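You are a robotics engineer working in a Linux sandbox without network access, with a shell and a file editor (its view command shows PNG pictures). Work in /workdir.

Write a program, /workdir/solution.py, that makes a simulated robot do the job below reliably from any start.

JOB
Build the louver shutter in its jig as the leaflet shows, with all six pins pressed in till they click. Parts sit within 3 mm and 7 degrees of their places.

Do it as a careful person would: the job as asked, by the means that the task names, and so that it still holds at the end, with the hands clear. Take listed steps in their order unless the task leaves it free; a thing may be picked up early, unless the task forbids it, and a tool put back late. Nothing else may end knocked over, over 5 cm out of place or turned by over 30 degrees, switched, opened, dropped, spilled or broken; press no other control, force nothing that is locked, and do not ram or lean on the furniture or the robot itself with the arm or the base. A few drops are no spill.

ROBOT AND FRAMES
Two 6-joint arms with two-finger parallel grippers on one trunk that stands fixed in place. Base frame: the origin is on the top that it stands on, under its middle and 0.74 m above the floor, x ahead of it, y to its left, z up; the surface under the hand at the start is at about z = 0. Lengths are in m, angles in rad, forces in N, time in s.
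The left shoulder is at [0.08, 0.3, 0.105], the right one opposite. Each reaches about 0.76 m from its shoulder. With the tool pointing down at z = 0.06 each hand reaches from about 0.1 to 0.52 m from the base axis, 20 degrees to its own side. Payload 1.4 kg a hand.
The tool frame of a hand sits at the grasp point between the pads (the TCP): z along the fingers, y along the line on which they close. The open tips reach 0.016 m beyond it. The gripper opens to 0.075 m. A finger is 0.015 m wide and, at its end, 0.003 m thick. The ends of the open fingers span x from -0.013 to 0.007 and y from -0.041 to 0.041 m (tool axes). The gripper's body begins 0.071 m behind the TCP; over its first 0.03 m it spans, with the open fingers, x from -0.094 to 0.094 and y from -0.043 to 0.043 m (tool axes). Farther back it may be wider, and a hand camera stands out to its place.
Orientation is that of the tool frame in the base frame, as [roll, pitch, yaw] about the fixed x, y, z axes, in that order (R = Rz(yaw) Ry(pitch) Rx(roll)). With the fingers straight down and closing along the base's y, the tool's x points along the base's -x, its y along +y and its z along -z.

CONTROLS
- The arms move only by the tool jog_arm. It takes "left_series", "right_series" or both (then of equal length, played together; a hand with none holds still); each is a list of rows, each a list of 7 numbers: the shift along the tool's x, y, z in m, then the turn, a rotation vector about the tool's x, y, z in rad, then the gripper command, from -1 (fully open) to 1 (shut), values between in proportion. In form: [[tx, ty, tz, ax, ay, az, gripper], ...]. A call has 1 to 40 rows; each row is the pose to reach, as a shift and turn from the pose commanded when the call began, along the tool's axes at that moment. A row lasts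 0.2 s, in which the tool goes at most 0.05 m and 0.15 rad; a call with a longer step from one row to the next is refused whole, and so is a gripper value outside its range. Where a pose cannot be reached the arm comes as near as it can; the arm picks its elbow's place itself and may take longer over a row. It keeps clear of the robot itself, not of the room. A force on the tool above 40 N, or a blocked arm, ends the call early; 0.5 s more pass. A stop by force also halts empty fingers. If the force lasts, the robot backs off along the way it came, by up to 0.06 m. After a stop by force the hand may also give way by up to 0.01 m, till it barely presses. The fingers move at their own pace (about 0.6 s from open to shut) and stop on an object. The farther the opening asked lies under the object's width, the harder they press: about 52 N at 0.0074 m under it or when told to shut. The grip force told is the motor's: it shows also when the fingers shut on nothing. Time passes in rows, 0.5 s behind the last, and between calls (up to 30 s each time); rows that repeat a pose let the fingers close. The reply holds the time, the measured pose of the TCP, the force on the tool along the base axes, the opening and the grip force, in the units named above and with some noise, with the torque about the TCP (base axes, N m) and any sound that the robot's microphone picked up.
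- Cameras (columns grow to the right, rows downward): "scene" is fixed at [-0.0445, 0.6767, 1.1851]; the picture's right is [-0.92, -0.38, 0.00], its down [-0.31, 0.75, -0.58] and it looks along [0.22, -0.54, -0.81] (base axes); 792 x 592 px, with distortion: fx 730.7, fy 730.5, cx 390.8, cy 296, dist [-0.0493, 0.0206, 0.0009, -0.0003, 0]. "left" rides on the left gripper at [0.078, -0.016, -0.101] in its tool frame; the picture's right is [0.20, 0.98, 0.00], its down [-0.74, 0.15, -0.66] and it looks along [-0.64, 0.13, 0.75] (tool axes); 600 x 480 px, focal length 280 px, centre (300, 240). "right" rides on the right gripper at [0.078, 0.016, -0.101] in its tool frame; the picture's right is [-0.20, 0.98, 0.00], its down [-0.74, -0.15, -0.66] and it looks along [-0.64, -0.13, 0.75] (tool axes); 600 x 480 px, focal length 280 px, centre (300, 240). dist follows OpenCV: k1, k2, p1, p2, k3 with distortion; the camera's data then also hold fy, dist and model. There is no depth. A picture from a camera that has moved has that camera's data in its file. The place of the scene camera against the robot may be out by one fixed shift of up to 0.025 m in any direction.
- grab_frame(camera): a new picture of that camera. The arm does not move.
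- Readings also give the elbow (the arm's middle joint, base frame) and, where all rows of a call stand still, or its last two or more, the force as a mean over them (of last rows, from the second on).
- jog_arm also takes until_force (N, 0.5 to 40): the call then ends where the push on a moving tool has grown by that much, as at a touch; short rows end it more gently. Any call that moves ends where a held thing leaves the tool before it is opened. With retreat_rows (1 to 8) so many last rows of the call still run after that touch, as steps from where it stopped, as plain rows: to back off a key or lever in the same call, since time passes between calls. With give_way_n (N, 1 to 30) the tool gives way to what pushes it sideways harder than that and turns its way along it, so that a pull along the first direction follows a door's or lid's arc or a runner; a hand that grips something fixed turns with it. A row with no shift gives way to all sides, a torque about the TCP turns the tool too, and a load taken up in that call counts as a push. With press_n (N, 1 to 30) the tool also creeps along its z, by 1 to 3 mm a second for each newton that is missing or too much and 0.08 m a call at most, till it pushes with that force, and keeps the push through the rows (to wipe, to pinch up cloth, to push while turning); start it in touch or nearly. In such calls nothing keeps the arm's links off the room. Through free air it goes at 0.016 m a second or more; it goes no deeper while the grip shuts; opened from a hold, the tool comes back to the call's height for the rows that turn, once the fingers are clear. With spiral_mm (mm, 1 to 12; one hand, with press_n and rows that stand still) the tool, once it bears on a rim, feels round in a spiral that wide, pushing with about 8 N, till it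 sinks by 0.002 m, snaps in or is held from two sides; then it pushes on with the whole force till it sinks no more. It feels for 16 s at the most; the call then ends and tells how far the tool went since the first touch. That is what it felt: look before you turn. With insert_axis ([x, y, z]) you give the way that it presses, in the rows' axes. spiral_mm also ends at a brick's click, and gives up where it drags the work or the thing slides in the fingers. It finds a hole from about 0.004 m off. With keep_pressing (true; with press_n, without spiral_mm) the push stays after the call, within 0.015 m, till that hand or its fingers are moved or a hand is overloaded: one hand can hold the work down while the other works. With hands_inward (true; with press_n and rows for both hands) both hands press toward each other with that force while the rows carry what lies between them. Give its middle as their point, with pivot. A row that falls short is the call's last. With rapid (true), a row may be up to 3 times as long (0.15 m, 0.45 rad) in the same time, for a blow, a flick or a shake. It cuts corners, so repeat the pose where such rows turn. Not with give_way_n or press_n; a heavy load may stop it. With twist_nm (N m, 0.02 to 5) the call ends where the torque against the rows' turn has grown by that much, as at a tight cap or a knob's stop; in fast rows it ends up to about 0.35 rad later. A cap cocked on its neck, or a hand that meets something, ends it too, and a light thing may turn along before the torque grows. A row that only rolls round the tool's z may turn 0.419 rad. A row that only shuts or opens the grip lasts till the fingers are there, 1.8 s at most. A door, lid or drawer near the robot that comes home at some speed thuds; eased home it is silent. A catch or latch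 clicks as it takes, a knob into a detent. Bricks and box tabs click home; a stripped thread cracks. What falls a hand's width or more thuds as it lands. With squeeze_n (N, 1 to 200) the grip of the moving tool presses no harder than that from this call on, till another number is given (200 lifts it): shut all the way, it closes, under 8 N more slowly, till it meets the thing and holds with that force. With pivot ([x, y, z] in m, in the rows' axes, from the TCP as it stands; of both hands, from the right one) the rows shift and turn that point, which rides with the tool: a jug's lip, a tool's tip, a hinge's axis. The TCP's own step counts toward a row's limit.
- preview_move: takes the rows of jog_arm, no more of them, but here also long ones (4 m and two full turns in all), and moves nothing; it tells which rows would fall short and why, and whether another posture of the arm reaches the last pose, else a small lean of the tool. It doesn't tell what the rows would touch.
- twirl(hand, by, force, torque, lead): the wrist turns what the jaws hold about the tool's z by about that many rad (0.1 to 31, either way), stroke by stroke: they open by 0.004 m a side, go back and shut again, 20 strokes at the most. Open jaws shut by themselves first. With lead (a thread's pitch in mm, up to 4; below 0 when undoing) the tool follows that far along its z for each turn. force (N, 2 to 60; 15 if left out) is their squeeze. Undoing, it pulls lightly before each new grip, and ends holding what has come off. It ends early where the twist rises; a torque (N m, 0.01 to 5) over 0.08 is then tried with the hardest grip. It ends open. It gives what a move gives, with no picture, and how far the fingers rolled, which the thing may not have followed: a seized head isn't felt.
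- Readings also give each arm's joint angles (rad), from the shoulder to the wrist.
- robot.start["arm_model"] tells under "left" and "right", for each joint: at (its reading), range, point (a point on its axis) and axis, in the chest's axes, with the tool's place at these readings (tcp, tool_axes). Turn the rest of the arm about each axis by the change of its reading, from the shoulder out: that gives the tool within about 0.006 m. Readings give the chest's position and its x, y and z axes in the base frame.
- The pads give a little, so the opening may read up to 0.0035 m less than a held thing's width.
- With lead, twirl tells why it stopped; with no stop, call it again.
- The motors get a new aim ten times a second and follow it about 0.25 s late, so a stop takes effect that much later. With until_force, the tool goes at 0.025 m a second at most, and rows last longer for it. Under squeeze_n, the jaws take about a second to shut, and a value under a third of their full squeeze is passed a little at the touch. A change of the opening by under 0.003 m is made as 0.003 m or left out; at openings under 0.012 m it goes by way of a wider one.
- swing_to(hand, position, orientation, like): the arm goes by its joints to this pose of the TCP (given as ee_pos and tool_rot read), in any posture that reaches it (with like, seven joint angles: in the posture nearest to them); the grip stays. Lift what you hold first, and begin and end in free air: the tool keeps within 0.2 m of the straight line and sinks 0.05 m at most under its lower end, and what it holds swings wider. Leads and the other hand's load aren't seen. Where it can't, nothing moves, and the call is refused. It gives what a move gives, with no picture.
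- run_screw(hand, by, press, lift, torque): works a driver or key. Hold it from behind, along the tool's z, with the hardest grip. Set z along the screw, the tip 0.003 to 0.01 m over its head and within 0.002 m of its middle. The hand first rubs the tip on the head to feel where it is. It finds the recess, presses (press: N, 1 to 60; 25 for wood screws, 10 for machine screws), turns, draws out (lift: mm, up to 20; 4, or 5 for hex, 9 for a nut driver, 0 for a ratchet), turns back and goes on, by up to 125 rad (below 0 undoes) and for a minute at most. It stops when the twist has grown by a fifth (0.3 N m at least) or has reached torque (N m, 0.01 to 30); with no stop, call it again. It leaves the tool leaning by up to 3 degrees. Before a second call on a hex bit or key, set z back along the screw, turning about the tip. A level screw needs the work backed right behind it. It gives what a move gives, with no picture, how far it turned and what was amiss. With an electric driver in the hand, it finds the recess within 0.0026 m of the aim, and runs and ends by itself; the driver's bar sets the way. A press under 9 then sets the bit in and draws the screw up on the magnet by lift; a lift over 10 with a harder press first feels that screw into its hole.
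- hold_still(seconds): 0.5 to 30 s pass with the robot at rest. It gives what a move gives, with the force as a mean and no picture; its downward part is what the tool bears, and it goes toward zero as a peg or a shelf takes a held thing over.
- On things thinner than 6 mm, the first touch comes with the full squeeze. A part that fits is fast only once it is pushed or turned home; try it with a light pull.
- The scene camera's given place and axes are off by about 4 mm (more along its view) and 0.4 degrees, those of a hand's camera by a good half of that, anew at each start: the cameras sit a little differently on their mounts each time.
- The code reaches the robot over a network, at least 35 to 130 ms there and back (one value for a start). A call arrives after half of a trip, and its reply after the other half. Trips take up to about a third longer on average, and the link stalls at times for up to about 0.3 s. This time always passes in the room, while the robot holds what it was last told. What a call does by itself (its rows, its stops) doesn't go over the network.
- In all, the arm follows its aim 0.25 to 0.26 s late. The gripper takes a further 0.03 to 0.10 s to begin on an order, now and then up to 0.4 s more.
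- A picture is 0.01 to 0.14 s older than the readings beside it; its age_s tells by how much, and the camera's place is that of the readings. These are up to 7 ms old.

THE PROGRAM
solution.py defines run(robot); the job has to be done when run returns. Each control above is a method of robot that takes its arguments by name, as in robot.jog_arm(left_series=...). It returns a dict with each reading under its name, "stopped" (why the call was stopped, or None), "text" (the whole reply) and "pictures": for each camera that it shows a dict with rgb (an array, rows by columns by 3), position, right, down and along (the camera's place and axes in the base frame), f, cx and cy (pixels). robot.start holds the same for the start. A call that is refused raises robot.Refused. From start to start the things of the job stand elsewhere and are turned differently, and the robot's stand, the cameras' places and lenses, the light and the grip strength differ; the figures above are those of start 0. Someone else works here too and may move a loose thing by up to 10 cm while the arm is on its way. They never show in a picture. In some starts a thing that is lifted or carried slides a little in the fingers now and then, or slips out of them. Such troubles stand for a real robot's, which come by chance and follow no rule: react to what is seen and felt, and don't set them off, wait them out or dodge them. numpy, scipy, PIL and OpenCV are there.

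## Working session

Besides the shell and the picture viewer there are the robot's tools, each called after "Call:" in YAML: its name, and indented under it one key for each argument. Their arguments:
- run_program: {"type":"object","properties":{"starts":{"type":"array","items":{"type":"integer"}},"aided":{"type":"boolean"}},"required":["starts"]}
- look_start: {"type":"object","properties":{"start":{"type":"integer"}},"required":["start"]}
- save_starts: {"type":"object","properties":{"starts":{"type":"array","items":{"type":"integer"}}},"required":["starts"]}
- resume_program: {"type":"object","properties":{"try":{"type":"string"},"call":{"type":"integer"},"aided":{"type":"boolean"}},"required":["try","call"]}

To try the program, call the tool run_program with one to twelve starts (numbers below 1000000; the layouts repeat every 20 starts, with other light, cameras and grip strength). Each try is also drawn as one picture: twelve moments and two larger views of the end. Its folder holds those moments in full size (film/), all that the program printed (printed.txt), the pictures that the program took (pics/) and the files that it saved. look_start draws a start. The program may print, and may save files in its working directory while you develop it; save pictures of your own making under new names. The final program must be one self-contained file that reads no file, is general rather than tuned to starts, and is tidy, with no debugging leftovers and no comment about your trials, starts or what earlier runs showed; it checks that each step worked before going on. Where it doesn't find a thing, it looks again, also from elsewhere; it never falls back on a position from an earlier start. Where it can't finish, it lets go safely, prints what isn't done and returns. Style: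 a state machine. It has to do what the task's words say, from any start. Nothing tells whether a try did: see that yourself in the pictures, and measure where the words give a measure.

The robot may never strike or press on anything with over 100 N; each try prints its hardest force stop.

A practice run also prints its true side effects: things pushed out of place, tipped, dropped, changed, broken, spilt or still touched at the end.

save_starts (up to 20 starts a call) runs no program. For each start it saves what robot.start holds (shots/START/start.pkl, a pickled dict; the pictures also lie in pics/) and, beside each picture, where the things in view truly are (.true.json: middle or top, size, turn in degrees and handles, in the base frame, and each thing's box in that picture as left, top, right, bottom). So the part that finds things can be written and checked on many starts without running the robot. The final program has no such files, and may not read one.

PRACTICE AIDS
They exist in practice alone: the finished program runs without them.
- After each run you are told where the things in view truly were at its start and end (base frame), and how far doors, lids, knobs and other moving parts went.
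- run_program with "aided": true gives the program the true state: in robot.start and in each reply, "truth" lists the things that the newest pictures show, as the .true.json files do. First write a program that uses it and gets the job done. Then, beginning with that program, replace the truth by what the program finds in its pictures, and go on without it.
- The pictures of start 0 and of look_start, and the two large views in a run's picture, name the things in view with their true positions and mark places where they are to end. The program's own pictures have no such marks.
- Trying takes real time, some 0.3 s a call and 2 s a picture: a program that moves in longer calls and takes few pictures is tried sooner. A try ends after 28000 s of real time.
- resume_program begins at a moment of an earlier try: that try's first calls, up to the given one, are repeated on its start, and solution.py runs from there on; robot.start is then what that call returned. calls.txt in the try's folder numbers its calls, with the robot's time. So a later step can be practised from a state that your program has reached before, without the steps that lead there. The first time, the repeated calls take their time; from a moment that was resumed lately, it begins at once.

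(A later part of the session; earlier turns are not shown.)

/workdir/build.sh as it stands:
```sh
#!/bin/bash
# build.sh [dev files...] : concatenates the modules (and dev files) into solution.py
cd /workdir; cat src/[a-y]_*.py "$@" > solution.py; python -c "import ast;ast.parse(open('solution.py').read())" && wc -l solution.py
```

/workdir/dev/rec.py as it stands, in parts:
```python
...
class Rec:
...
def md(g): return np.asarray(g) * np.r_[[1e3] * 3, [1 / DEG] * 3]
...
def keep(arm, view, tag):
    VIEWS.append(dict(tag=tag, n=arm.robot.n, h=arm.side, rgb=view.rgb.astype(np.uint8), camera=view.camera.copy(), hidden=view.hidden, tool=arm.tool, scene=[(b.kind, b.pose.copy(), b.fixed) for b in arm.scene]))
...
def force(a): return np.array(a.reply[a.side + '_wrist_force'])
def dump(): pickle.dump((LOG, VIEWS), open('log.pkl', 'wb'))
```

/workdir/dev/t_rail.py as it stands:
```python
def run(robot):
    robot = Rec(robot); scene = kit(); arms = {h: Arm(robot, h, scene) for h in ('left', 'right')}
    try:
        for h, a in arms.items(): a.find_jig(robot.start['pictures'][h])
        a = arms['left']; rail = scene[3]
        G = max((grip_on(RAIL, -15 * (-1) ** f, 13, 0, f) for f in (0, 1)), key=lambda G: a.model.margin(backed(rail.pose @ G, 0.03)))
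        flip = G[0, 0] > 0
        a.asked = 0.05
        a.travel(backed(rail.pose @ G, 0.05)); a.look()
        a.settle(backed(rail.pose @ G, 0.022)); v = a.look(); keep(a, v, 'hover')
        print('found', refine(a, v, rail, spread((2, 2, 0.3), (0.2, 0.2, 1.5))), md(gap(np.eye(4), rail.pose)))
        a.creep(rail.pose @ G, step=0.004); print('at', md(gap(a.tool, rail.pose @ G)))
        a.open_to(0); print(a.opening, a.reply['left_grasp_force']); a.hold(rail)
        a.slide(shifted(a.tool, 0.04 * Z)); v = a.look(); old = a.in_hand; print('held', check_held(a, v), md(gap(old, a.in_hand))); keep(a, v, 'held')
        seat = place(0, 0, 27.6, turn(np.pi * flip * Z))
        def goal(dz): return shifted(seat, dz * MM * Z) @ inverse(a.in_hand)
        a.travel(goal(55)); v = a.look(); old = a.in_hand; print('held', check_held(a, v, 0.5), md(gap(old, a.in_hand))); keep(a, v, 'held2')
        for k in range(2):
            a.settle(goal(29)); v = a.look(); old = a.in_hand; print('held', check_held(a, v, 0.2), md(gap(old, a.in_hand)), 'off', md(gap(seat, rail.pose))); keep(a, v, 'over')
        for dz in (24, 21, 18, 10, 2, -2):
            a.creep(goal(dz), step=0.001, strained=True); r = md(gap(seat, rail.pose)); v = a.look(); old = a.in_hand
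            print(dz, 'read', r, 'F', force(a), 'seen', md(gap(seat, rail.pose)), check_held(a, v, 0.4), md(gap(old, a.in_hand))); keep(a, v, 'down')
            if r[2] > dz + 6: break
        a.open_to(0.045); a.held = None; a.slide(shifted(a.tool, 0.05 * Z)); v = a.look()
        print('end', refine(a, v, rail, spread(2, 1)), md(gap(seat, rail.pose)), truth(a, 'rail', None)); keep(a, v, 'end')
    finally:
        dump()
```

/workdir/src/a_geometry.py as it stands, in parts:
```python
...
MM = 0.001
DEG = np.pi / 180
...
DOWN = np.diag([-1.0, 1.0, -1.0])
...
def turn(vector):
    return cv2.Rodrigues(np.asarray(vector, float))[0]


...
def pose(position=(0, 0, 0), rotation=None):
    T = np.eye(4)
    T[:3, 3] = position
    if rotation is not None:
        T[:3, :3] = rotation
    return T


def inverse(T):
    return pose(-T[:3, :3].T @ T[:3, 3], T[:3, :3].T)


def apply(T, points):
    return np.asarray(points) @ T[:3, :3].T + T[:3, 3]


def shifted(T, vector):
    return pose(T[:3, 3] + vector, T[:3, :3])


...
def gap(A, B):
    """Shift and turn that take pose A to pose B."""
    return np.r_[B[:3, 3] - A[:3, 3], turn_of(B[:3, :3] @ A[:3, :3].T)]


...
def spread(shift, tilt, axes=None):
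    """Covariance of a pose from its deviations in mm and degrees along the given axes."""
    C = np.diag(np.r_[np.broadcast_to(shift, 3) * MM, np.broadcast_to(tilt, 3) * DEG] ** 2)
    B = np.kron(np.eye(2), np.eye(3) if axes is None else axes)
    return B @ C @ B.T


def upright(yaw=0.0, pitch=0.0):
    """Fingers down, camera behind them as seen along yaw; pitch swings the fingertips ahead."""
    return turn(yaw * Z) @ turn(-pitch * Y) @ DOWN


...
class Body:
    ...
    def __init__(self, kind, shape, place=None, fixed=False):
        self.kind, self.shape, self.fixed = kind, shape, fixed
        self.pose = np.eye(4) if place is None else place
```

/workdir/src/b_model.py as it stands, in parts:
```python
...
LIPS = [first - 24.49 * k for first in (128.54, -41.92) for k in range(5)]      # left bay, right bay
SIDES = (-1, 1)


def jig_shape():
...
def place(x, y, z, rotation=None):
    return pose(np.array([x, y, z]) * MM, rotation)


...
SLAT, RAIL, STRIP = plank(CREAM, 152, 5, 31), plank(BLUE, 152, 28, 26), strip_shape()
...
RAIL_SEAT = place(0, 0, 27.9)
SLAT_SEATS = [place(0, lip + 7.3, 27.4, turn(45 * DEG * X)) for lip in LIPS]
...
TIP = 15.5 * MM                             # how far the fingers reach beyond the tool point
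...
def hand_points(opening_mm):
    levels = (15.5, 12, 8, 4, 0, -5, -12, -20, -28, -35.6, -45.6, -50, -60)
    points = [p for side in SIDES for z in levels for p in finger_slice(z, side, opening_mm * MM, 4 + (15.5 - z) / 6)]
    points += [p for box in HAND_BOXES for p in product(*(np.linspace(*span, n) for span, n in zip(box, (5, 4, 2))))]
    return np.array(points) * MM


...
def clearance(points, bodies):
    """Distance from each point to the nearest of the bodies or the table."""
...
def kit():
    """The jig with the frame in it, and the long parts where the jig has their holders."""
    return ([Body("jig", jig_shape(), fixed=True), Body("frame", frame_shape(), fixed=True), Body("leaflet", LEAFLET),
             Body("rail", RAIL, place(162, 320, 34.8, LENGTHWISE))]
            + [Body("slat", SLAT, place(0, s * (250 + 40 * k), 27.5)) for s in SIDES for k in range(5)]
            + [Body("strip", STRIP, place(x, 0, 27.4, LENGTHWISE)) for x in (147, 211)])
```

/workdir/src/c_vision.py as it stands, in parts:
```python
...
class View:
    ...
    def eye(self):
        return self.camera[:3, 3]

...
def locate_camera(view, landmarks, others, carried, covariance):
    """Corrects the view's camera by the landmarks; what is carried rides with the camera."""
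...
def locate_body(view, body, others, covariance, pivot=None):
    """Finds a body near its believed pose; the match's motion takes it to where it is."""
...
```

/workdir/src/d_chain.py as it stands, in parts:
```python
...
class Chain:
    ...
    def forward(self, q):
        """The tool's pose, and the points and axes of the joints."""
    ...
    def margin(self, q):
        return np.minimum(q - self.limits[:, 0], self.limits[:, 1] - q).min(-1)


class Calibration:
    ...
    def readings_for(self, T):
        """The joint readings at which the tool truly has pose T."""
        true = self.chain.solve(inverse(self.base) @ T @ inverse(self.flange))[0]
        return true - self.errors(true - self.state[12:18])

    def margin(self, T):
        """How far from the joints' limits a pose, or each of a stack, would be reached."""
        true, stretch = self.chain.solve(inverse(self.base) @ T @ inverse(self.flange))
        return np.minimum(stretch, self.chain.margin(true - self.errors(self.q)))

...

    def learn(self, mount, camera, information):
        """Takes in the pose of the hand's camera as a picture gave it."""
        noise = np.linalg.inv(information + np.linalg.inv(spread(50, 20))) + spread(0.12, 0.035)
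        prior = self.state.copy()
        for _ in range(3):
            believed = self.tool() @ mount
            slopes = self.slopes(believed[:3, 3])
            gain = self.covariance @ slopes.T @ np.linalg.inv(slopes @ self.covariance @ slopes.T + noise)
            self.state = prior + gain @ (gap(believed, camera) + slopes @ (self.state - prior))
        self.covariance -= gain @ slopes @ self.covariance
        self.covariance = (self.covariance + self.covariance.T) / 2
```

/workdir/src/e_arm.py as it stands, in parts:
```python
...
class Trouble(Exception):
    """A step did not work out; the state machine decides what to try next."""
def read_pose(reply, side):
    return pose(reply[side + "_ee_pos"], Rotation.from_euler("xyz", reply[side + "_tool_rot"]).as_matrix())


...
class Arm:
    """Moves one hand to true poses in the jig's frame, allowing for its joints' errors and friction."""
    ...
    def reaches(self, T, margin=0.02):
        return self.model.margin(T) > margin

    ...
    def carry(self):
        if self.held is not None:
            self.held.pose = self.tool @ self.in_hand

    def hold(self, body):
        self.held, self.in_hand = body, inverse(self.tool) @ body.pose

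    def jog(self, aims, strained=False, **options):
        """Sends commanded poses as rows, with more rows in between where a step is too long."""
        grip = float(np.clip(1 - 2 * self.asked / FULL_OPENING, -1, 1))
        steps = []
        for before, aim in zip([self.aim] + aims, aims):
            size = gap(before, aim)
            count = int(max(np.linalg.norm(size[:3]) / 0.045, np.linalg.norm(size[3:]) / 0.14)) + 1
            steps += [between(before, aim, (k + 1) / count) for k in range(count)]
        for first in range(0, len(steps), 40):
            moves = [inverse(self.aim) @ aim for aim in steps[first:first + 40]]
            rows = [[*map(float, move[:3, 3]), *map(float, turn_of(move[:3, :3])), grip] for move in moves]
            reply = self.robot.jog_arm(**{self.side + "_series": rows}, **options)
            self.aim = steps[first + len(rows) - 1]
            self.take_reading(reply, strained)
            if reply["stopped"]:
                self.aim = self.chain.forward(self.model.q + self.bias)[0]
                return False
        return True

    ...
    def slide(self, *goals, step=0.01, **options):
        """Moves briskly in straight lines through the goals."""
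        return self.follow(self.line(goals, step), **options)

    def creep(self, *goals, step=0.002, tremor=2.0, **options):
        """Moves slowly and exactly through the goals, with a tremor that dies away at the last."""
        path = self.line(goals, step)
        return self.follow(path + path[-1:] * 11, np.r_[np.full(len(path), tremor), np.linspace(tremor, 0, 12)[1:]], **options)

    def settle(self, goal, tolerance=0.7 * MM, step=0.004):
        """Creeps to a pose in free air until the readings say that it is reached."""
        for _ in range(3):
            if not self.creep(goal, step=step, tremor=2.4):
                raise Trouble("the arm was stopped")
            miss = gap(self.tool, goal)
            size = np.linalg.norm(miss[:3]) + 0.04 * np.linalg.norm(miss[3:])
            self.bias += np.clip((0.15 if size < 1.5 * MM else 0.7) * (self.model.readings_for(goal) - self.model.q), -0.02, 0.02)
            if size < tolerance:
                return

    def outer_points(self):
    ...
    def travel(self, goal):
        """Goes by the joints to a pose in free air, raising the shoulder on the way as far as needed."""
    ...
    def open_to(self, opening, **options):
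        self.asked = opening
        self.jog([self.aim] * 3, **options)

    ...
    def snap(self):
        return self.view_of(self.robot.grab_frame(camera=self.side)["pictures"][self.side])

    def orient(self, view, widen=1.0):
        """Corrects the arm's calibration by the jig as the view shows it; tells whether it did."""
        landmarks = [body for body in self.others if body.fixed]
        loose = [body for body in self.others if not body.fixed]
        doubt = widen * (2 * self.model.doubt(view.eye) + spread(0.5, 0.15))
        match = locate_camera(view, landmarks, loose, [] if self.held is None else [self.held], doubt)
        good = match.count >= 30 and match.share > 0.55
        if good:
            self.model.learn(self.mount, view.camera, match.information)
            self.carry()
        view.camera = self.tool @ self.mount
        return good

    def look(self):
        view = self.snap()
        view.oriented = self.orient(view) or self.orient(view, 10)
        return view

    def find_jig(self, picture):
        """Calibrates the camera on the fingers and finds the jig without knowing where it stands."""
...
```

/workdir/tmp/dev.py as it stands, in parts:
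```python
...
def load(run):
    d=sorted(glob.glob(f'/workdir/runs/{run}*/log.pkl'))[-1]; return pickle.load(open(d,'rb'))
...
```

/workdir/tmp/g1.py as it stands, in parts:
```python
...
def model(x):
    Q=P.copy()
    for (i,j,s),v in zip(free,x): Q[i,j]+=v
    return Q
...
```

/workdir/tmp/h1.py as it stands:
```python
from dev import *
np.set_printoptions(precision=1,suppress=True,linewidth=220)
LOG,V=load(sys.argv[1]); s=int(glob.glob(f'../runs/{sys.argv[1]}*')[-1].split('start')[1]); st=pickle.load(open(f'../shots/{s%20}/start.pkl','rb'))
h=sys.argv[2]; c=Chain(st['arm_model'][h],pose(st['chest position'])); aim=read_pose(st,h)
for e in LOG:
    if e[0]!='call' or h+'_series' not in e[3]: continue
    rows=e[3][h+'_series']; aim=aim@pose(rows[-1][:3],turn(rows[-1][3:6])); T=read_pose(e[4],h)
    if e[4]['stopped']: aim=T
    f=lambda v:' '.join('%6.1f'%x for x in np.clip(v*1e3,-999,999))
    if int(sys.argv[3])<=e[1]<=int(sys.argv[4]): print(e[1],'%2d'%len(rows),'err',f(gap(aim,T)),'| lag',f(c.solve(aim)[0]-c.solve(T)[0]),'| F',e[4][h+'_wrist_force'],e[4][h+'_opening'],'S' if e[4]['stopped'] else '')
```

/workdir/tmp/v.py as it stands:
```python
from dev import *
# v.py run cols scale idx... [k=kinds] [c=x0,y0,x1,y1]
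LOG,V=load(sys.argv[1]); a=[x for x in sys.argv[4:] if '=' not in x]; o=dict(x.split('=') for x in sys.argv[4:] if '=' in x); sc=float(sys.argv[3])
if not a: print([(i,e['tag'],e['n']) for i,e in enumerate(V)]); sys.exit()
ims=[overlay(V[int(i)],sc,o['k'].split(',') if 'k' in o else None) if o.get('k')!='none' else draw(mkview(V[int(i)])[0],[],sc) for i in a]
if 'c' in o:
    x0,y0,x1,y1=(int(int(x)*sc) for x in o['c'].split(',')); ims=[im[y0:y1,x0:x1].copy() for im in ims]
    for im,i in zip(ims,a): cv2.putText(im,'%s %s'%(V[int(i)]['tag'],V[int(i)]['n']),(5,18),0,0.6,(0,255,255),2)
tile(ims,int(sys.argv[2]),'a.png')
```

```bash
cd /workdir; python - <<'EOF'
import re
p='src/e_arm.py'; s=open(p).read()
s=s.replace("""                self.aim = self.chain.forward(self.model.q + self.bias)[0]
""","""                self.aim = read_pose(reply, self.side)
""")
s=s.replace("""    def settle(self, goal, tolerance=0.7 * MM, step=0.004):
        \"\"\"Creeps to a pose in free air until the readings say that it is reached.\"\"\"
        for _ in range(3):
            if not self.creep(goal, step=step, tremor=2.4):
                raise Trouble("the arm was stopped")
            miss = gap(self.tool, goal)
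            size = np.linalg.norm(miss[:3]) + 0.04 * np.linalg.norm(miss[3:])
            self.bias += np.clip((0.15 if size < 1.5 * MM else 0.7) * (self.model.readings_for(goal) - self.model.q), -0.02, 0.02)
            if size < tolerance:
                return
""","""    def settle(self, goal, tolerance=1.2 * MM, step=0.004):
        \"\"\"Creeps to a pose in free air until the readings say that it is reached, and learns how the arm droops.\"\"\"
        for _ in range(4):
            if not self.creep(goal, step=step, tremor=2.4):
                raise Trouble("the arm was stopped")
            miss = gap(self.tool, goal)
            self.bias += 0.3 * np.clip(self.model.readings_for(goal) - self.model.q, -0.006, 0.006)
            if np.linalg.norm(miss[:3]) + 0.04 * np.linalg.norm(miss[3:]) < tolerance:
                return
""")
s=s.replace("""    def orient(self, view, widen=1.0):
        \"\"\"Corrects the arm's calibration by the jig as the view shows it; tells whether it did.\"\"\"
        landmarks = [body for body in self.others if body.fixed]
        loose = [body for body in self.others if not body.fixed]
        doubt = widen * (2 * self.model.doubt(view.eye) + spread(0.5, 0.15))
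        match = locate_camera(view, landmarks, loose, [] if self.held is None else [self.held], doubt)
        good = match.count >= 30 and match.share > 0.55
        if good:
            self.model.learn(self.mount, view.camera, match.information)
            self.carry()
        view.camera = self.tool @ self.mount
        return good

    def look(self):
        view = self.snap()
        view.oriented = self.orient(view) or self.orient(view, 10)
        return view
""","""    def orient(self, view, landmarks, play, widen=1.0):
        \"\"\"Corrects the arm's calibration by the landmarks as the view shows them; tells whether it did.\"\"\"
        rest = [body for body in self.others if body not in landmarks]
        doubt = widen * (2 * self.model.doubt(view.eye) + spread(0.5, 0.15) + play)
        match = locate_camera(view, landmarks, rest, [] if self.held is None else [self.held], doubt)
        good = match.count >= 30 and match.share > 0.55
        if good:
            self.model.learn(self.mount, view.camera, match.information, play)
            self.carry()
        view.camera = self.tool @ self.mount
        return good

    def look(self, frame=None):
        \"\"\"Takes a picture and orients the arm by the jig, or by the frame, which has some play in it.\"\"\"
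        view = self.snap()
        landmarks, play = ([body for body in self.scene if body.fixed], 0) if frame is None else ([frame], FRAME_PLAY)
        view.oriented = self.orient(view, landmarks, play) or self.orient(view, landmarks, play, 10)
        return view
""")
open(p,'w').write(s)
p='src/d_chain.py'; s=open(p).read()
s=s.replace("def learn(self, mount, camera, information):","def learn(self, mount, camera, information, play=0):").replace("+ spread(0.12, 0.035)","+ spread(0.12, 0.035) + play")
open(p,'w').write(s)
p='src/b_model.py'; s=open(p).read()
s=s.replace("SIDES = (-1, 1)\n","SIDES = (-1, 1)\nFRAME_PLAY = spread((0.7, 0.7, 0.001), (0.001, 0.001, 0.2))\n")
open(p,'w').write(s)
EOF
cat > src/f_skills.py <<'EOF'


# ---------------------------------------------------------------- handling the long parts

HALF_TURNS = [np.eye(4)] + [pose(rotation=turn(np.pi * axis)) for axis in (X, Y, Z)]


def grip_on(shape, along, depth, pitch=0.0, flip=False):
    """The tool in a part's frame when its fingertips reach depth mm below the part's top."""
    R = upright(np.pi * flip, pitch)
    return pose(np.array([along * MM, 0, shape.boxes[0, 1, 2] - depth * MM]) - TIP * R[:, 2], R)


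def backed(T, distance):
    return shifted(T, -distance * T[:3, 2])


def facing(T, rotation):
    """Of the four poses in which a plank looks the same, the one nearest to a rotation."""
    return max((T @ half for half in HALF_TURNS), key=lambda U: np.sum(U[:3, :3] * rotation))


def pinched(in_hand):
    """A part's pose in the hand once the pads have squared it and brought it to the middle."""
    T = facing(in_hand, DOWN)
    return pose(T[:3, 3] * (1, 0, 1), turn(np.cross(T[:3, 1], Y)) @ T[:3, :3])


def refine(arm, view, body, covariance, pivot=None, least=0.6):
    """Moves a body to where the view shows it; tells whether it was found."""
    match = locate_body(view, body, [other for other in arm.scene if other is not body], covariance, pivot)
    found = match.count >= 15 and match.share >= least
    if found:
        body.pose = match.motion @ body.pose
        if body is arm.held:
            arm.hold(body)
    return found


def check_held(arm, view, loose=1.0):
    """Measures how the held part lies in the fingers."""
    tool = arm.tool
    covariance = spread((2 * loose, 0.3, 1.2 * loose), (0.3, 1.2 * loose, 0.3), tool[:3, :3])
    return refine(arm, view, arm.held, covariance, tool[:3, 3])


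def look_at_frame(arm, frame):
    """A picture by which the frame, with all that is fitted in it, is brought up to date."""
    view, before = arm.look(frame), frame.pose
    if view.oriented and refine(arm, view, frame, FRAME_PLAY):
        for body in arm.scene:
            if body.fitted:
                body.pose = frame.pose @ inverse(before) @ body.pose
    return view
EOF
sed -i 's/self.kind, self.shape, self.fixed = kind, shape, fixed/self.kind, self.shape, self.fixed, self.fitted = kind, shape, fixed, False/' src/a_geometry.py
cat > dev/t_slat.py <<'EOF'

def do_rail(a, scene):
    rail, frame = scene[3], scene[1]
    G = max((grip_on(RAIL, -15 * (-1) ** f, 13, 0, f) for f in (0, 1)), key=lambda G: a.model.margin(backed(rail.pose @ G, 0.03)))
    flip = G[0, 0] > 0
    a.asked = 0.05
    a.travel(backed(rail.pose @ G, 0.03)); v = a.look(); refine(a, v, rail, spread((2, 2, 0.3), (0.2, 0.2, 1.5)))
    a.creep(rail.pose @ G, step=0.004); a.open_to(0); a.hold(rail); a.in_hand = pinched(a.in_hand)
    a.slide(shifted(a.tool, 0.04 * Z)); check_held(a, a.look())
    seat = RAIL_SEAT
    def goal(dz): return frame.pose @ shifted(seat, dz * MM * Z) @ inverse(a.in_hand)
    a.travel(goal(45)); check_held(a, look_at_frame(a, frame), 0.5); a.settle(goal(30)); look_at_frame(a, frame)
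    a.creep(goal(29), goal(-2), step=0.0015, strained=True)
    a.open_to(0.045); a.held = None; a.slide(shifted(a.tool, 0.05 * Z)); v = look_at_frame(a, frame)
    print('rail', refine(a, v, rail, spread(2, 1)), md(gap(frame.pose @ seat, rail.pose))); rail.fitted = True
    a.travel(pose([-0.04, 0.42, 0.14], upright(0.5)))

def fit_slat(a, slat, frame, seat):
    def goal(d, shift=0, lift=0, tilt=0): return frame.pose @ seat @ place(shift, lift, d, turn(-tilt * DEG * Y)) @ inverse(a.in_hand)
    def off(): return md(gap(np.eye(4), inverse(frame.pose @ seat) @ slat.pose))
    a.travel(goal(68, 1.5, 0, 5)); v = look_at_frame(a, frame); old = a.in_hand; print(' held', check_held(a, v, 0.5), md(gap(old, a.in_hand)), 'frame', md(gap(np.eye(4), frame.pose))[[0, 1, 5]]); keep(a, v, 'held2')
    a.settle(goal(50, 1.5, -0.7, 5)); v = look_at_frame(a, frame); old = a.in_hand; print(' held', check_held(a, v, 0.3), md(gap(old, a.in_hand)), 'off', off()); keep(a, v, 'mouth')
    d = next(d for d in range(0, 30) if clearance(apply(goal(d), hand_points(5)), a.others).min() > 0.0005)
    a.creep(goal(48, 1.5, -0.7, 5), goal(33, 1.5, -0.4, 5), goal(33, -3.5, -0.4, 5), step=0.0015, strained=True); print(' near', off(), force(a)); keep(a, a.snap(), 'near')
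    a.creep(goal(max(d, 23), -2.5, -0.3), step=0.0015, strained=True); print(' far', off(), force(a)); keep(a, a.snap(), 'far')
    if off()[2] > max(d, 23) + 4: print('JAM')
    elif d < 23: a.creep(goal(max(d, 18)), goal(d), step=0.002, strained=True); print(' in', d, off(), force(a))
    a.asked = 0.012; a.held = None; a.jog([a.aim] * 2); a.creep(backed(a.tool, 0.015), step=0.003); a.asked = 0.022
    T = frame.pose @ pose(seat[:3, 3] + (-0.015, -0.02, 0.075), turn(15 * DEG * X) @ DOWN)
    a.travel(T if a.reaches(T) else frame.pose @ pose(seat[:3, 3] + (-0.015, -0.04, 0.075), turn(35 * DEG * X) @ DOWN)); v = look_at_frame(a, frame)
    slat.pose = frame.pose @ seat @ place(0, 0, d / 2)
    print(' end', refine(a, v, slat, spread((1, 0.3, 1 + d / 2), (1, 1, 0.3), seat[:3, :3])), off()); keep(a, v, 'end'); slat.fitted = True

def run(robot):
    robot = Rec(robot); scene = kit(); arms = {h: Arm(robot, h, scene) for h in ('left', 'right')}
    try:
        for h, a in arms.items(): a.find_jig(robot.start['pictures'][h])
        do_rail(arms['left'], scene)
        a = arms['right']
        for slat, k in zip(scene[4:9], (0, 1, 4, 8, 9)):
            G = grip_on(SLAT, -15, 6 if k == 9 else 9); a.asked = 0.022
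            a.travel(backed(slat.pose @ G, 0.026)); v = a.look(); old = slat.pose
            print(k, 'found', refine(a, v, slat, spread((2, 0.7, 0.3), (2, 0.2, 0.5))), md(gap(old, slat.pose))); keep(a, v, 'hover')
            a.creep(slat.pose @ G, step=0.004); a.open_to(0); print(' grip', a.opening, md(gap(a.tool, slat.pose @ G))); a.hold(slat); a.in_hand = pinched(a.in_hand)
            a.slide(shifted(a.tool, 0.04 * Z)); v = a.look(); old = a.in_hand; print(' held', check_held(a, v), md(gap(old, a.in_hand))); keep(a, v, 'held')
            fit_slat(a, slat, scene[1], SLAT_SEATS[k])
    finally:
        dump()
EOF
./build.sh dev/rec.py dev/t_slat.py; cd tmp; OMP_NUM_THREADS=1 python fake.py 6 | tail -12
```

```text
1026 solution.py
 far [-2.49 -0.32 22.99 -0.    0.   -0.  ] [-0.9  0.2  0.2]
 in 0 [ 0.01 -0.01 -0.01 -0.    0.   -0.  ] [-0.9  0.2  0.2]
 end False [0. 0. 0. 0. 0. 0.]
9 found False [0. 0. 0. 0. 0. 0.]
 grip 0.0 [ 0.    0.02 -0.    0.    0.    0.  ]
 held False [0. 0. 0. 0. 0. 0.]
 held False [0. 0. 0. 0. 0. 0.] frame [0. 0. 0.]
 held False [0. 0. 0. 0. 0. 0.] off [ 1.51 -0.72 49.99 -0.   -5.   -0.  ]
 near [-3.49 -0.42 32.99 -0.   -5.   -0.  ] [-0.9  0.2  0.2]
 far [-2.49 -0.32 22.99 -0.    0.    0.  ] [-0.9  0.2  0.2]
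 in 21 [ 0.01 -0.02 20.99 -0.    0.    0.  ] [-0.9  0.2  0.2]
 end False [ 0.   0.  10.5  0.   0.   0. ]
```

Call:
run_program:
  starts: [6,0]

```text
start 6: the program ran to its end; ended at 264 s after 112 calls; force stops 0; side effects: none; picture: runs/012_start6/film.png
truly, at the start (base frame, m): louver slat middle [0.284, 0.345, 0.028], turned -90.0 degrees; louver slat middle [0.284, 0.385, 0.028], turned -90.0 degrees; louver slat middle [0.284, 0.425, 0.028], turned -90.0 degrees; louver slat middle [0.284, 0.465, 0.028], turned -90.0 degrees; louver slat middle [0.284, 0.505, 0.028], turned -90.0 degrees; louver slat middle [0.284, -0.155, 0.028], turned -90.0 degrees; louver slat middle [0.284, -0.195, 0.028], turned -90.0 degrees; louver slat middle [0.284, -0.235, 0.028], turned -90.0 degrees; louver slat middle [0.284, -0.275, 0.028], turned -90.0 degrees; louver slat middle [0.284, -0.315, 0.028], turned -90.0 degrees; middle rail middle [0.446, 0.415, 0.035], turned 0.0 degrees; cover strip middle [0.431, 0.095, 0.028], turned -90.0 degrees; cover strip middle [0.495, 0.095, 0.028], turned -90.0 degrees; strip pin middle [0.421, -0.395, 0.007], turned 153.0 degrees; strip pin middle [0.511, -0.316, 0.019], turned 173.0 degrees; strip pin middle [0.358, -0.349, 0.019], turned 154.0 degrees
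truly, at the end (base frame, m): louver slat middle [0.284, 0.345, 0.028], turned -90.0 degrees; louver slat middle [0.284, 0.385, 0.028], turned -90.0 degrees; louver slat middle [0.284, 0.425, 0.028], turned -90.0 degrees; louver slat middle [0.284, 0.465, 0.028], turned -90.0 degrees; louver slat middle [0.284, 0.505, 0.028], turned -90.0 degrees; louver slat middle [0.284, 0.233, 0.027], turned -90.0 degrees; louver slat middle [0.285, 0.198, 0.04], turned -88.0 degrees; louver slat middle [0.284, 0.135, 0.027], turned -90.0 degrees; louver slat middle [0.286, -0.018, 0.041], turned -84.0 degrees; louver slat middle [0.284, -0.035, 0.027], turned -90.0 degrees; middle rail middle [0.285, 0.096, 0.028], turned 90.0 degrees; cover strip middle [0.431, 0.095, 0.028], turned -90.0 degrees; cover strip middle [0.495, 0.095, 0.028], turned -90.0 degrees; strip pin middle [0.421, -0.395, 0.007], turned 153.0 degrees; strip pin middle [0.511, -0.315, 0.019], turned 173.0 degrees; strip pin middle [0.255, -0.339, 0.019], turned 152.0 degrees
 True [-0.66  0.14  0.36 -0.05 -0.48  0.11]
 held True [ 0.25  0.36  0.26 -0.04 -0.02  0.2 ] frame [0.46 0.35 0.  ]
 held True [-0.22  0.1   0.01  0.    0.   -0.04] off [ 1.73 -1.41 49.17 -0.11 -5.01  0.  ]
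 near [-2.73  1.37 33.14  0.25 -5.34  0.12] [1.2 1.4 0.3]
 far [ 0.27  0.96 23.49  0.16 -0.73 -0.13] [-2.  -2.1 -0.6]
 in 0 [-1.23  1.25  0.82  0.35  0.27 -0.03] [2.7 2.5 1.3]
 end True [-0.    0.21 -0.75  0.15 -0.12 -0.02]
1 found True [ 0.34  0.37 -0.01 -0.52 -0.   -0.03]
 grip 0.0039 [-1.07 -0.31 -0.05 -0.09  0.01  0.22]
 held True [ 0.61  0.12  0.46 -0.04 -0.44  0.08]
 held True [ 0.12  0.41  0.29 -0.04 -0.    0.23] frame [0.32 1.11 0.05]
 held True [ 0.15  0.11  0.04  0.01  0.04 -0.05] off [ 0.26  0.29 50.07  0.02 -4.8   0.02]
 near [-2.21  0.95 32.87  0.51 -5.26  0.16] [-1.9 -2.1 -1. ]
 far [-0.82  3.26 24.08  0.84 -0.38  1.38] [ 1.7 -0.3  4. ]
 in 0 [-3.62  2.27  7.94  0.4   1.79  0.75] [  1.4 -10.2  12.3]
 end False [0. 0. 0. 0. 0. 0.]
4 found True [ 0.22  0.28 -0.02 -0.48  0.01  0.  ]
 grip 0.0039 [ 0.34 -0.4   0.42 -0.14 -0.1  -0.09]
 held True [-0.12  0.15  0.47 -0.04 -0.53  0.1 ]
 held False [0. 0. 0. 0. 0. 0.] frame [0.43 1.63 0.03]
 held False [0. 0. 0. 0. 0. 0.] off [ 1.23 -0.12 49.36 -0.09 -4.97  0.24]
 near [-2.04  0.9  32.38  0.11 -5.41  0.33] [ 3.4  3.  -0.3]
 far [-0.32  0.36 22.73  0.07 -0.39 -0.03] [0.5 1.3 0.4]
 in 0 [0.62 0.09 0.38 0.23 0.12 0.01] [1.3 1.2 1.4]
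 end True [ 0.    0.14 -1.21 -0.2  -0.26 -0.02]
8 found True [ 0.27  0.15 -0.02 -0.14  0.01 -0.02]
 grip 0.0039 [-0.77 -0.53  0.43 -0.28  0.11  0.22]
 held True [ 0.46  0.14  0.56 -0.04 -0.47  0.1 ]
 held True [ 0.02  0.42  0.28 -0.04 -0.13  0.24] frame [ 0.2   1.57 -0.  ]
 held True [ 0.36  0.12  0.06  0.02  0.05 -0.04] off [ 1.37 -0.22 49.84  0.09 -4.88  0.22]
 near [-2.34  0.54 32.57  0.41 -5.22 -0.03] [0.8 0.3 0.6]
 far [ 1.    3.35 23.51  0.85 -0.64  1.32] [-0.6 -2.9  2.1]
 in 0 [-3.69  2.75  7.82  1.04  1.39  0.75] [  1.4 -22.9  21.6]
 end False [0. 0. 0. 0. 0. 0.]
9 found True [ 0.12  0.14 -0.02 -0.25  0.01 -0.04]
 grip 0.0039 [-0.29 -1.03  0.06 -0.15 -0.04  0.21]
 held True [ 0.3   0.14  0.5  -0.05 -0.43  0.06]
 held False [0. 0. 0. 0. 0. 0.] frame [0.44 1.66 0.  ]
 held False [0. 0. 0. 0. 0. 0.] off [ 2.14 -0.41 49.69  0.13 -5.04  0.26]
 near [-1.74  0.13 32.87  0.27 -5.43  0.1 ] [ 2.3  1.4 -0.2]
 far [-0.31 -0.21 22.72  0.2  -0.54  0.14] [-2.   0.5 -0.8]
 in 21 [-0.1  -0.16 20.73  0.09  0.22  0.01] [-1.6 -0.5  2.1]
 end True [-0.    0.03 -1.6   0.29 -0.11 -0.02]

start 0: the program ran to its end; ended at 251 s after 112 calls; force stops 0; side effects: none; picture: runs/012_start0/film.png
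truly, at the start (base frame, m): louver slat middle [0.284, 0.195, 0.028], turned -90.0 degrees; louver slat middle [0.284, 0.235, 0.028], turned -90.0 degrees; louver slat middle [0.284, 0.275, 0.028], turned -90.0 degrees; louver slat middle [0.284, 0.315, 0.028], turned -90.0 degrees; louver slat middle [0.284, 0.355, 0.028], turned -90.0 degrees; louver slat middle [0.284, -0.305, 0.028], turned -90.0 degrees; louver slat middle [0.284, -0.345, 0.028], turned -90.0 degrees; louver slat middle [0.284, -0.385, 0.028], turned -90.0 degrees; louver slat middle [0.284, -0.425, 0.028], turned -90.0 degrees; louver slat middle [0.284, -0.465, 0.028], turned -90.0 degrees; middle rail middle [0.446, 0.265, 0.035], turned 0.0 degrees; cover strip middle [0.431, -0.055, 0.028], turned -90.0 degrees; cover strip middle [0.495, -0.055, 0.028], turned -90.0 degrees; strip pin middle [0.298, -0.28, 0.02], turned -4.0 degrees; strip pin middle [0.368, -0.274, 0.02], turned 157.0 degrees; strip pin middle [0.228, -0.536, 0.007], turned -112.0 degrees
truly, at the end (base frame, m): louver slat middle [0.284, 0.195, 0.028], turned -90.0 degrees; louver slat middle [0.284, 0.235, 0.028], turned -90.0 degrees; louver slat middle [0.284, 0.275, 0.028], turned -90.0 degrees; louver slat middle [0.284, 0.315, 0.028], turned -90.0 degrees; louver slat middle [0.284, 0.355, 0.028], turned -90.0 degrees; louver slat middle [0.284, 0.082, 0.027], turned -90.0 degrees; louver slat middle [0.283, 0.057, 0.027], turned -90.0 degrees; louver slat middle [0.284, -0.016, 0.027], turned -90.0 degrees; louver slat middle [0.284, -0.163, 0.027], turned -90.0 degrees; louver slat middle [0.285, -0.186, 0.027], turned -90.0 degrees; middle rail middle [0.449, 0.257, 0.035], turned 0.0 degrees; cover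 strip middle [0.431, -0.055, 0.028], turned -90.0 degrees; cover strip middle [0.495, -0.055, 0.028], turned -90.0 degrees; strip pin middle [0.299, -0.278, 0.02], turned 76.0 degrees; strip pin middle [0.368, -0.273, 0.02], turned 76.0 degrees; strip pin middle [0.228, -0.536, 0.007], turned -112.0 degrees
.15]
 held True [-0.06  0.39  0.22 -0.04 -0.14  0.19] frame [0.32 0.19 0.1 ]
 held True [ 0.17  0.11  0.04  0.01  0.04 -0.06] off [ 0.51  0.07 49.09 -0.1  -4.8  -0.08]
 near [-1.71  0.76 33.07  0.43 -5.35  0.2 ] [2.3 2.2 0.3]
 far [-0.76  0.61 22.49  0.07 -0.35 -0.1 ] [-1.6 -1.1 -0.5]
 in 0 [ 0.28  0.59 -0.21  0.32  0.1  -0.01] [0.9 1.9 1.8]
 end True [ 0.    0.14 -1.15 -0.18 -0.21 -0.02]
1 found True [ 0.17 -0.11 -0.    0.04  0.01  0.  ]
 grip 0.004 [-0.24 -0.14  0.45 -0.1   0.02  0.08]
 held True [ 0.29  0.21  0.66 -0.04 -0.44  0.15]
 held True [ 0.05  0.41  0.24 -0.05 -0.13  0.21] frame [0.28 0.27 0.13]
 held True [ 0.    0.12  0.03  0.01  0.01 -0.04] off [ 1.75 -1.19 49.42 -0.13 -4.96  0.17]
 near [-1.91  1.26 32.95  0.32 -5.32  0.18] [ 2.1  1.5 -0.6]
 far [-0.59  0.67 22.62  0.04 -0.61 -0.05] [ 0.7  0.  -0.9]
 in 0 [-0.19  0.13  0.31  0.16  0.19 -0.17] [-2.7 -2.5  0.8]
 end True [ 0.    0.13 -1.01 -0.06 -0.16 -0.  ]
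4 found True [-0.06  0.12 -0.    0.03  0.01  0.01]
 grip 0.004 [-0.09 -0.08  0.75 -0.08 -0.03  0.05]
 held True [ 0.14  0.2   0.63 -0.04 -0.4   0.09]
 held False [0. 0. 0. 0. 0. 0.] frame [-0.09  0.41  0.11]
 held False [0. 0. 0. 0. 0. 0.] off [ 0.1  -0.36 49.22  0.05 -4.87  0.06]
 near [-1.72  0.51 33.19  0.19 -5.19  0.21] [-1.4  0.  -1.2]
 far [-0.85  0.33 22.42  0.08 -0.4   0.04] [2.3 0.  0. ]
 in 1 [ 0.37  0.68  0.5   0.24 -0.06 -0.02] [ 2.2  0.3 -0.2]
 end True [ 0.    0.06 -0.82 -0.45 -0.18 -0.01]
8 found True [ 0.4   0.06 -0.01 -0.34  0.01  0.04]
 grip 0.004 [ 0.11  0.2   0.26 -0.01  0.1   0.24]
 held True [ 0.54  0.16  0.57 -0.05 -0.27  0.07]
 held True [ 0.13  0.47  0.3  -0.04 -0.11  0.29] frame [-0.24  0.96  0.13]
 held True [ 0.12  0.15  0.04 -0.    0.03 -0.01] off [ 1.08 -0.11 48.78  0.12 -4.78  0.17]
 near [-2.1   0.28 33.08  0.4  -5.31  0.02] [-2.2  1.6  0.5]
 far [-1.55  1.14 23.54  0.32 -0.26 -0.04] [ 2.  -1.  -0.9]
 in 0 [-0.08  0.41  0.09  0.33  0.01 -0.27] [-2.3  1.1  1.1]
 end True [ 0.    0.03 -0.53 -0.86 -0.16  0.01]
9 found True [ 0.24  0.12 -0.01 -0.27  0.01  0.04]
 grip 0.004 [-0.69  0.37  0.22 -0.14  0.27  0.23]
 held True [-0.1   0.16  0.54 -0.06 -0.3   0.07]
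 held False [0. 0. 0. 0. 0. 0.] frame [-0.68  1.33  0.1 ]
 held False [0. 0. 0. 0. 0. 0.] off [ 1.07 -1.29 49.53 -0.31 -4.86  0.12]
 near [-1.22 -0.36 33.79  0.15 -5.5  -0.08] [0.3 0.6 0.1]
 far [-0.98 -0.02 23.18  0.15 -0.43 -0.  ] [ 2.4 -0.9  0.8]
 in 21 [ 0.54  0.85 20.94  0.14  0.01  0.04] [-2.8  0.2 -0.1]
 end True [ 0.03  0.04 -1.64  0.52 -0.17 -0.02]
```

```bash
cd /workdir/tmp; export OMP_NUM_THREADS=1; head -5 ../runs/012_start0/printed.txt; python h1.py 012_start0 left 1 20; grep -n -i "slip\|left the\|thud\|sound" ../runs/012_start0/calls.txt | head; python - <<'EOF'
from dev import *
LOG,V=load('012_start0')
for e in LOG[:16]:
    if e[0]=='call': print(e[1], e[4]['left_opening'], e[4]['left_grasp_force'], [k for k in e[4] if 'sound' in k], e[4]['text'][:90].replace('\n',' | '))
EOF
python v.py 012_start6 2 1; python v.py 012_start6 3 1.5 10 11 12 24 25 26 c=100,100,500,480 k=frame,slat
```

```text
  stopped 5 stopped in row 4 (left hand): the held thing left the tool; the commanded pose is now the measured one
rail False [-0.   -0.75 -0.84 -0.02 -0.08 -0.08]
0 found True [ 0.16  0.08  0.    0.32 -0.    0.01]
 grip 0.004 [ 0.76 -0.03  0.09  0.03 -0.23  0.05]
 held True [ 0.32  0.2   0.58 -0.05 -0.44  0.15]
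1 18 err   -1.3   -0.5   -1.8    5.5    7.3  -11.5 | lag   -3.5   -4.4    0.6   -3.6   -5.1    8.2 | F [5.3, -0.3, 0.3] 0.05 
3 18 err    1.0    0.4    0.7    1.7   -3.4   -0.5 | lag    0.3   -0.3    3.3    0.3   -1.7    0.9 | F [1.6, -0.1, 1.4] 0.05 
4  3 err    0.1   -0.2    0.5    1.7   -1.4   -2.5 | lag   -1.2    0.7    1.1   -0.5   -1.6    1.4 | F [4.8, 0.1, 1.8] 0.0271 
5  4 err    0.0    0.0    0.0    0.0    0.0    0.0 | lag    0.0    0.0    0.0    0.0    0.0    0.0 | F [-0.6, 0.0, -1.8] 0.0 S
7 20 err    0.2   -1.1    2.2  -12.3    2.6   13.5 | lag    3.0    7.4   -4.0    5.6    8.4  -11.0 | F [-1.1, 2.2, -0.2] 0.0 
9 16 err   -0.2   -0.1   -0.0    1.8   -0.5    2.5 | lag   -0.9   -0.6    1.2   -1.7   -1.7   -3.3 | F [-0.8, 1.9, -1.5] 0.0 
11 34 err   -0.5    0.7   -0.0    3.1    1.5    1.6 | lag   -0.1    0.4   -0.8   -2.9   -0.6   -1.6 | F [-1.1, 1.4, -2.2] 0.0 
12  3 err    0.0   -1.0    1.2    0.1   -1.6   -0.5 | lag   -1.8   -2.3    8.6   -5.5   -1.5   -1.2 | F [-2.4, 3.4, -0.5] 0.0454 
13  5 err    1.5   -1.6   -2.0   -5.4   -4.3    0.7 | lag    0.6   -1.8   -4.6   13.4   -0.5   -0.1 | F [-0.6, 0.9, -1.0] 0.0454 
15 20 err    0.9   -0.4    0.4   -0.2    5.6    5.0 | lag   -3.8   -7.3    7.2   -5.0   -2.4   -8.7 | F [0.9, -1.5, 1.2] 0.0454 
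1 0.05 0.0 [] t: 6.6 | left_ee_pos: [0.4452, 0.2513, 0.0816] | left_tool_rot: [-3.102, -0.012, -1.555] | left_
3 0.05 0.0 [] t: 10.9 | left_ee_pos: [0.4498, 0.25, 0.0546] | left_tool_rot: [-3.089, -0.021, -1.544] | left_w
4 0.0271 52.1 [] t: 12.2 | left_ee_pos: [0.4489, 0.2494, 0.0544] | left_tool_rot: [-3.091, -0.021, -1.546] | left
5 0.0 37.3 [] t: 13.9 | left_ee_pos: [0.449, 0.2496, 0.0923] | left_tool_rot: [-3.093, -0.021, -1.545] | left_
7 0.0 36.7 [] t: 18.6 | left_ee_pos: [0.257, -0.0625, 0.0947] | left_tool_rot: [-3.077, 0.014, -3.103] | left_
9 0.0 36.9 [] t: 22.6 | left_ee_pos: [0.2622, -0.0659, 0.0783] | left_tool_rot: [-3.084, 0.011, -3.115] | left
11 0.0 36.9 [] t: 30.1 | left_ee_pos: [0.2627, -0.065, 0.0465] | left_tool_rot: [-3.084, 0.009, -3.115] | left_
12 0.0454 0.0 [] t: 31.5 | left_ee_pos: [0.2632, -0.0667, 0.0477] | left_tool_rot: [-3.081, 0.012, -3.117] | left
13 0.0454 0.1 [] t: 33.0 | left_ee_pos: [0.2647, -0.0677, 0.0957] | left_tool_rot: [-3.075, 0.016, -3.117] | left
15 0.0454 0.0 [] t: 37.8 | left_ee_pos: [0.2449, 0.3676, 0.1411] | left_tool_rot: [-3.124, 0.042, -2.612] | left_
16 0.0454 0.0 [] t: 40.5 | left_ee_pos: [0.2445, 0.3676, 0.1407] | left_tool_rot: [-3.124, 0.04, -2.613] | left_w
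[(0, 'hover', 17), (1, 'held', 21), (2, 'held2', 23), (3, 'mouth', 26), (4, 'near', 28), (5, 'far', 30), (6, 'end', 35), (7, 'hover', 37), (8, 'held', 41), (9, 'held2', 43), (10, 'mouth', 46), (11, 'near', 48), (12, 'far', 50), (13, 'end', 55), (14, 'hover', 57), (15, 'held', 61), (16, 'held2', 63), (17, 'mouth', 65), (18, 'near', 67), (19, 'far', 69), (20, 'end', 74), (21, 'hover', 76), (22, 'held', 80), (23, 'held2', 82), (24, 'mouth', 84), (25, 'near', 86), (26, 'far', 88), (27, 'end', 93), (28, 'hover', 95), (29, 'held', 99), (30, 'held2', 101), (31, 'mouth', 103), (32, 'near', 105), (33, 'far', 107), (34, 'end', 112)]
```

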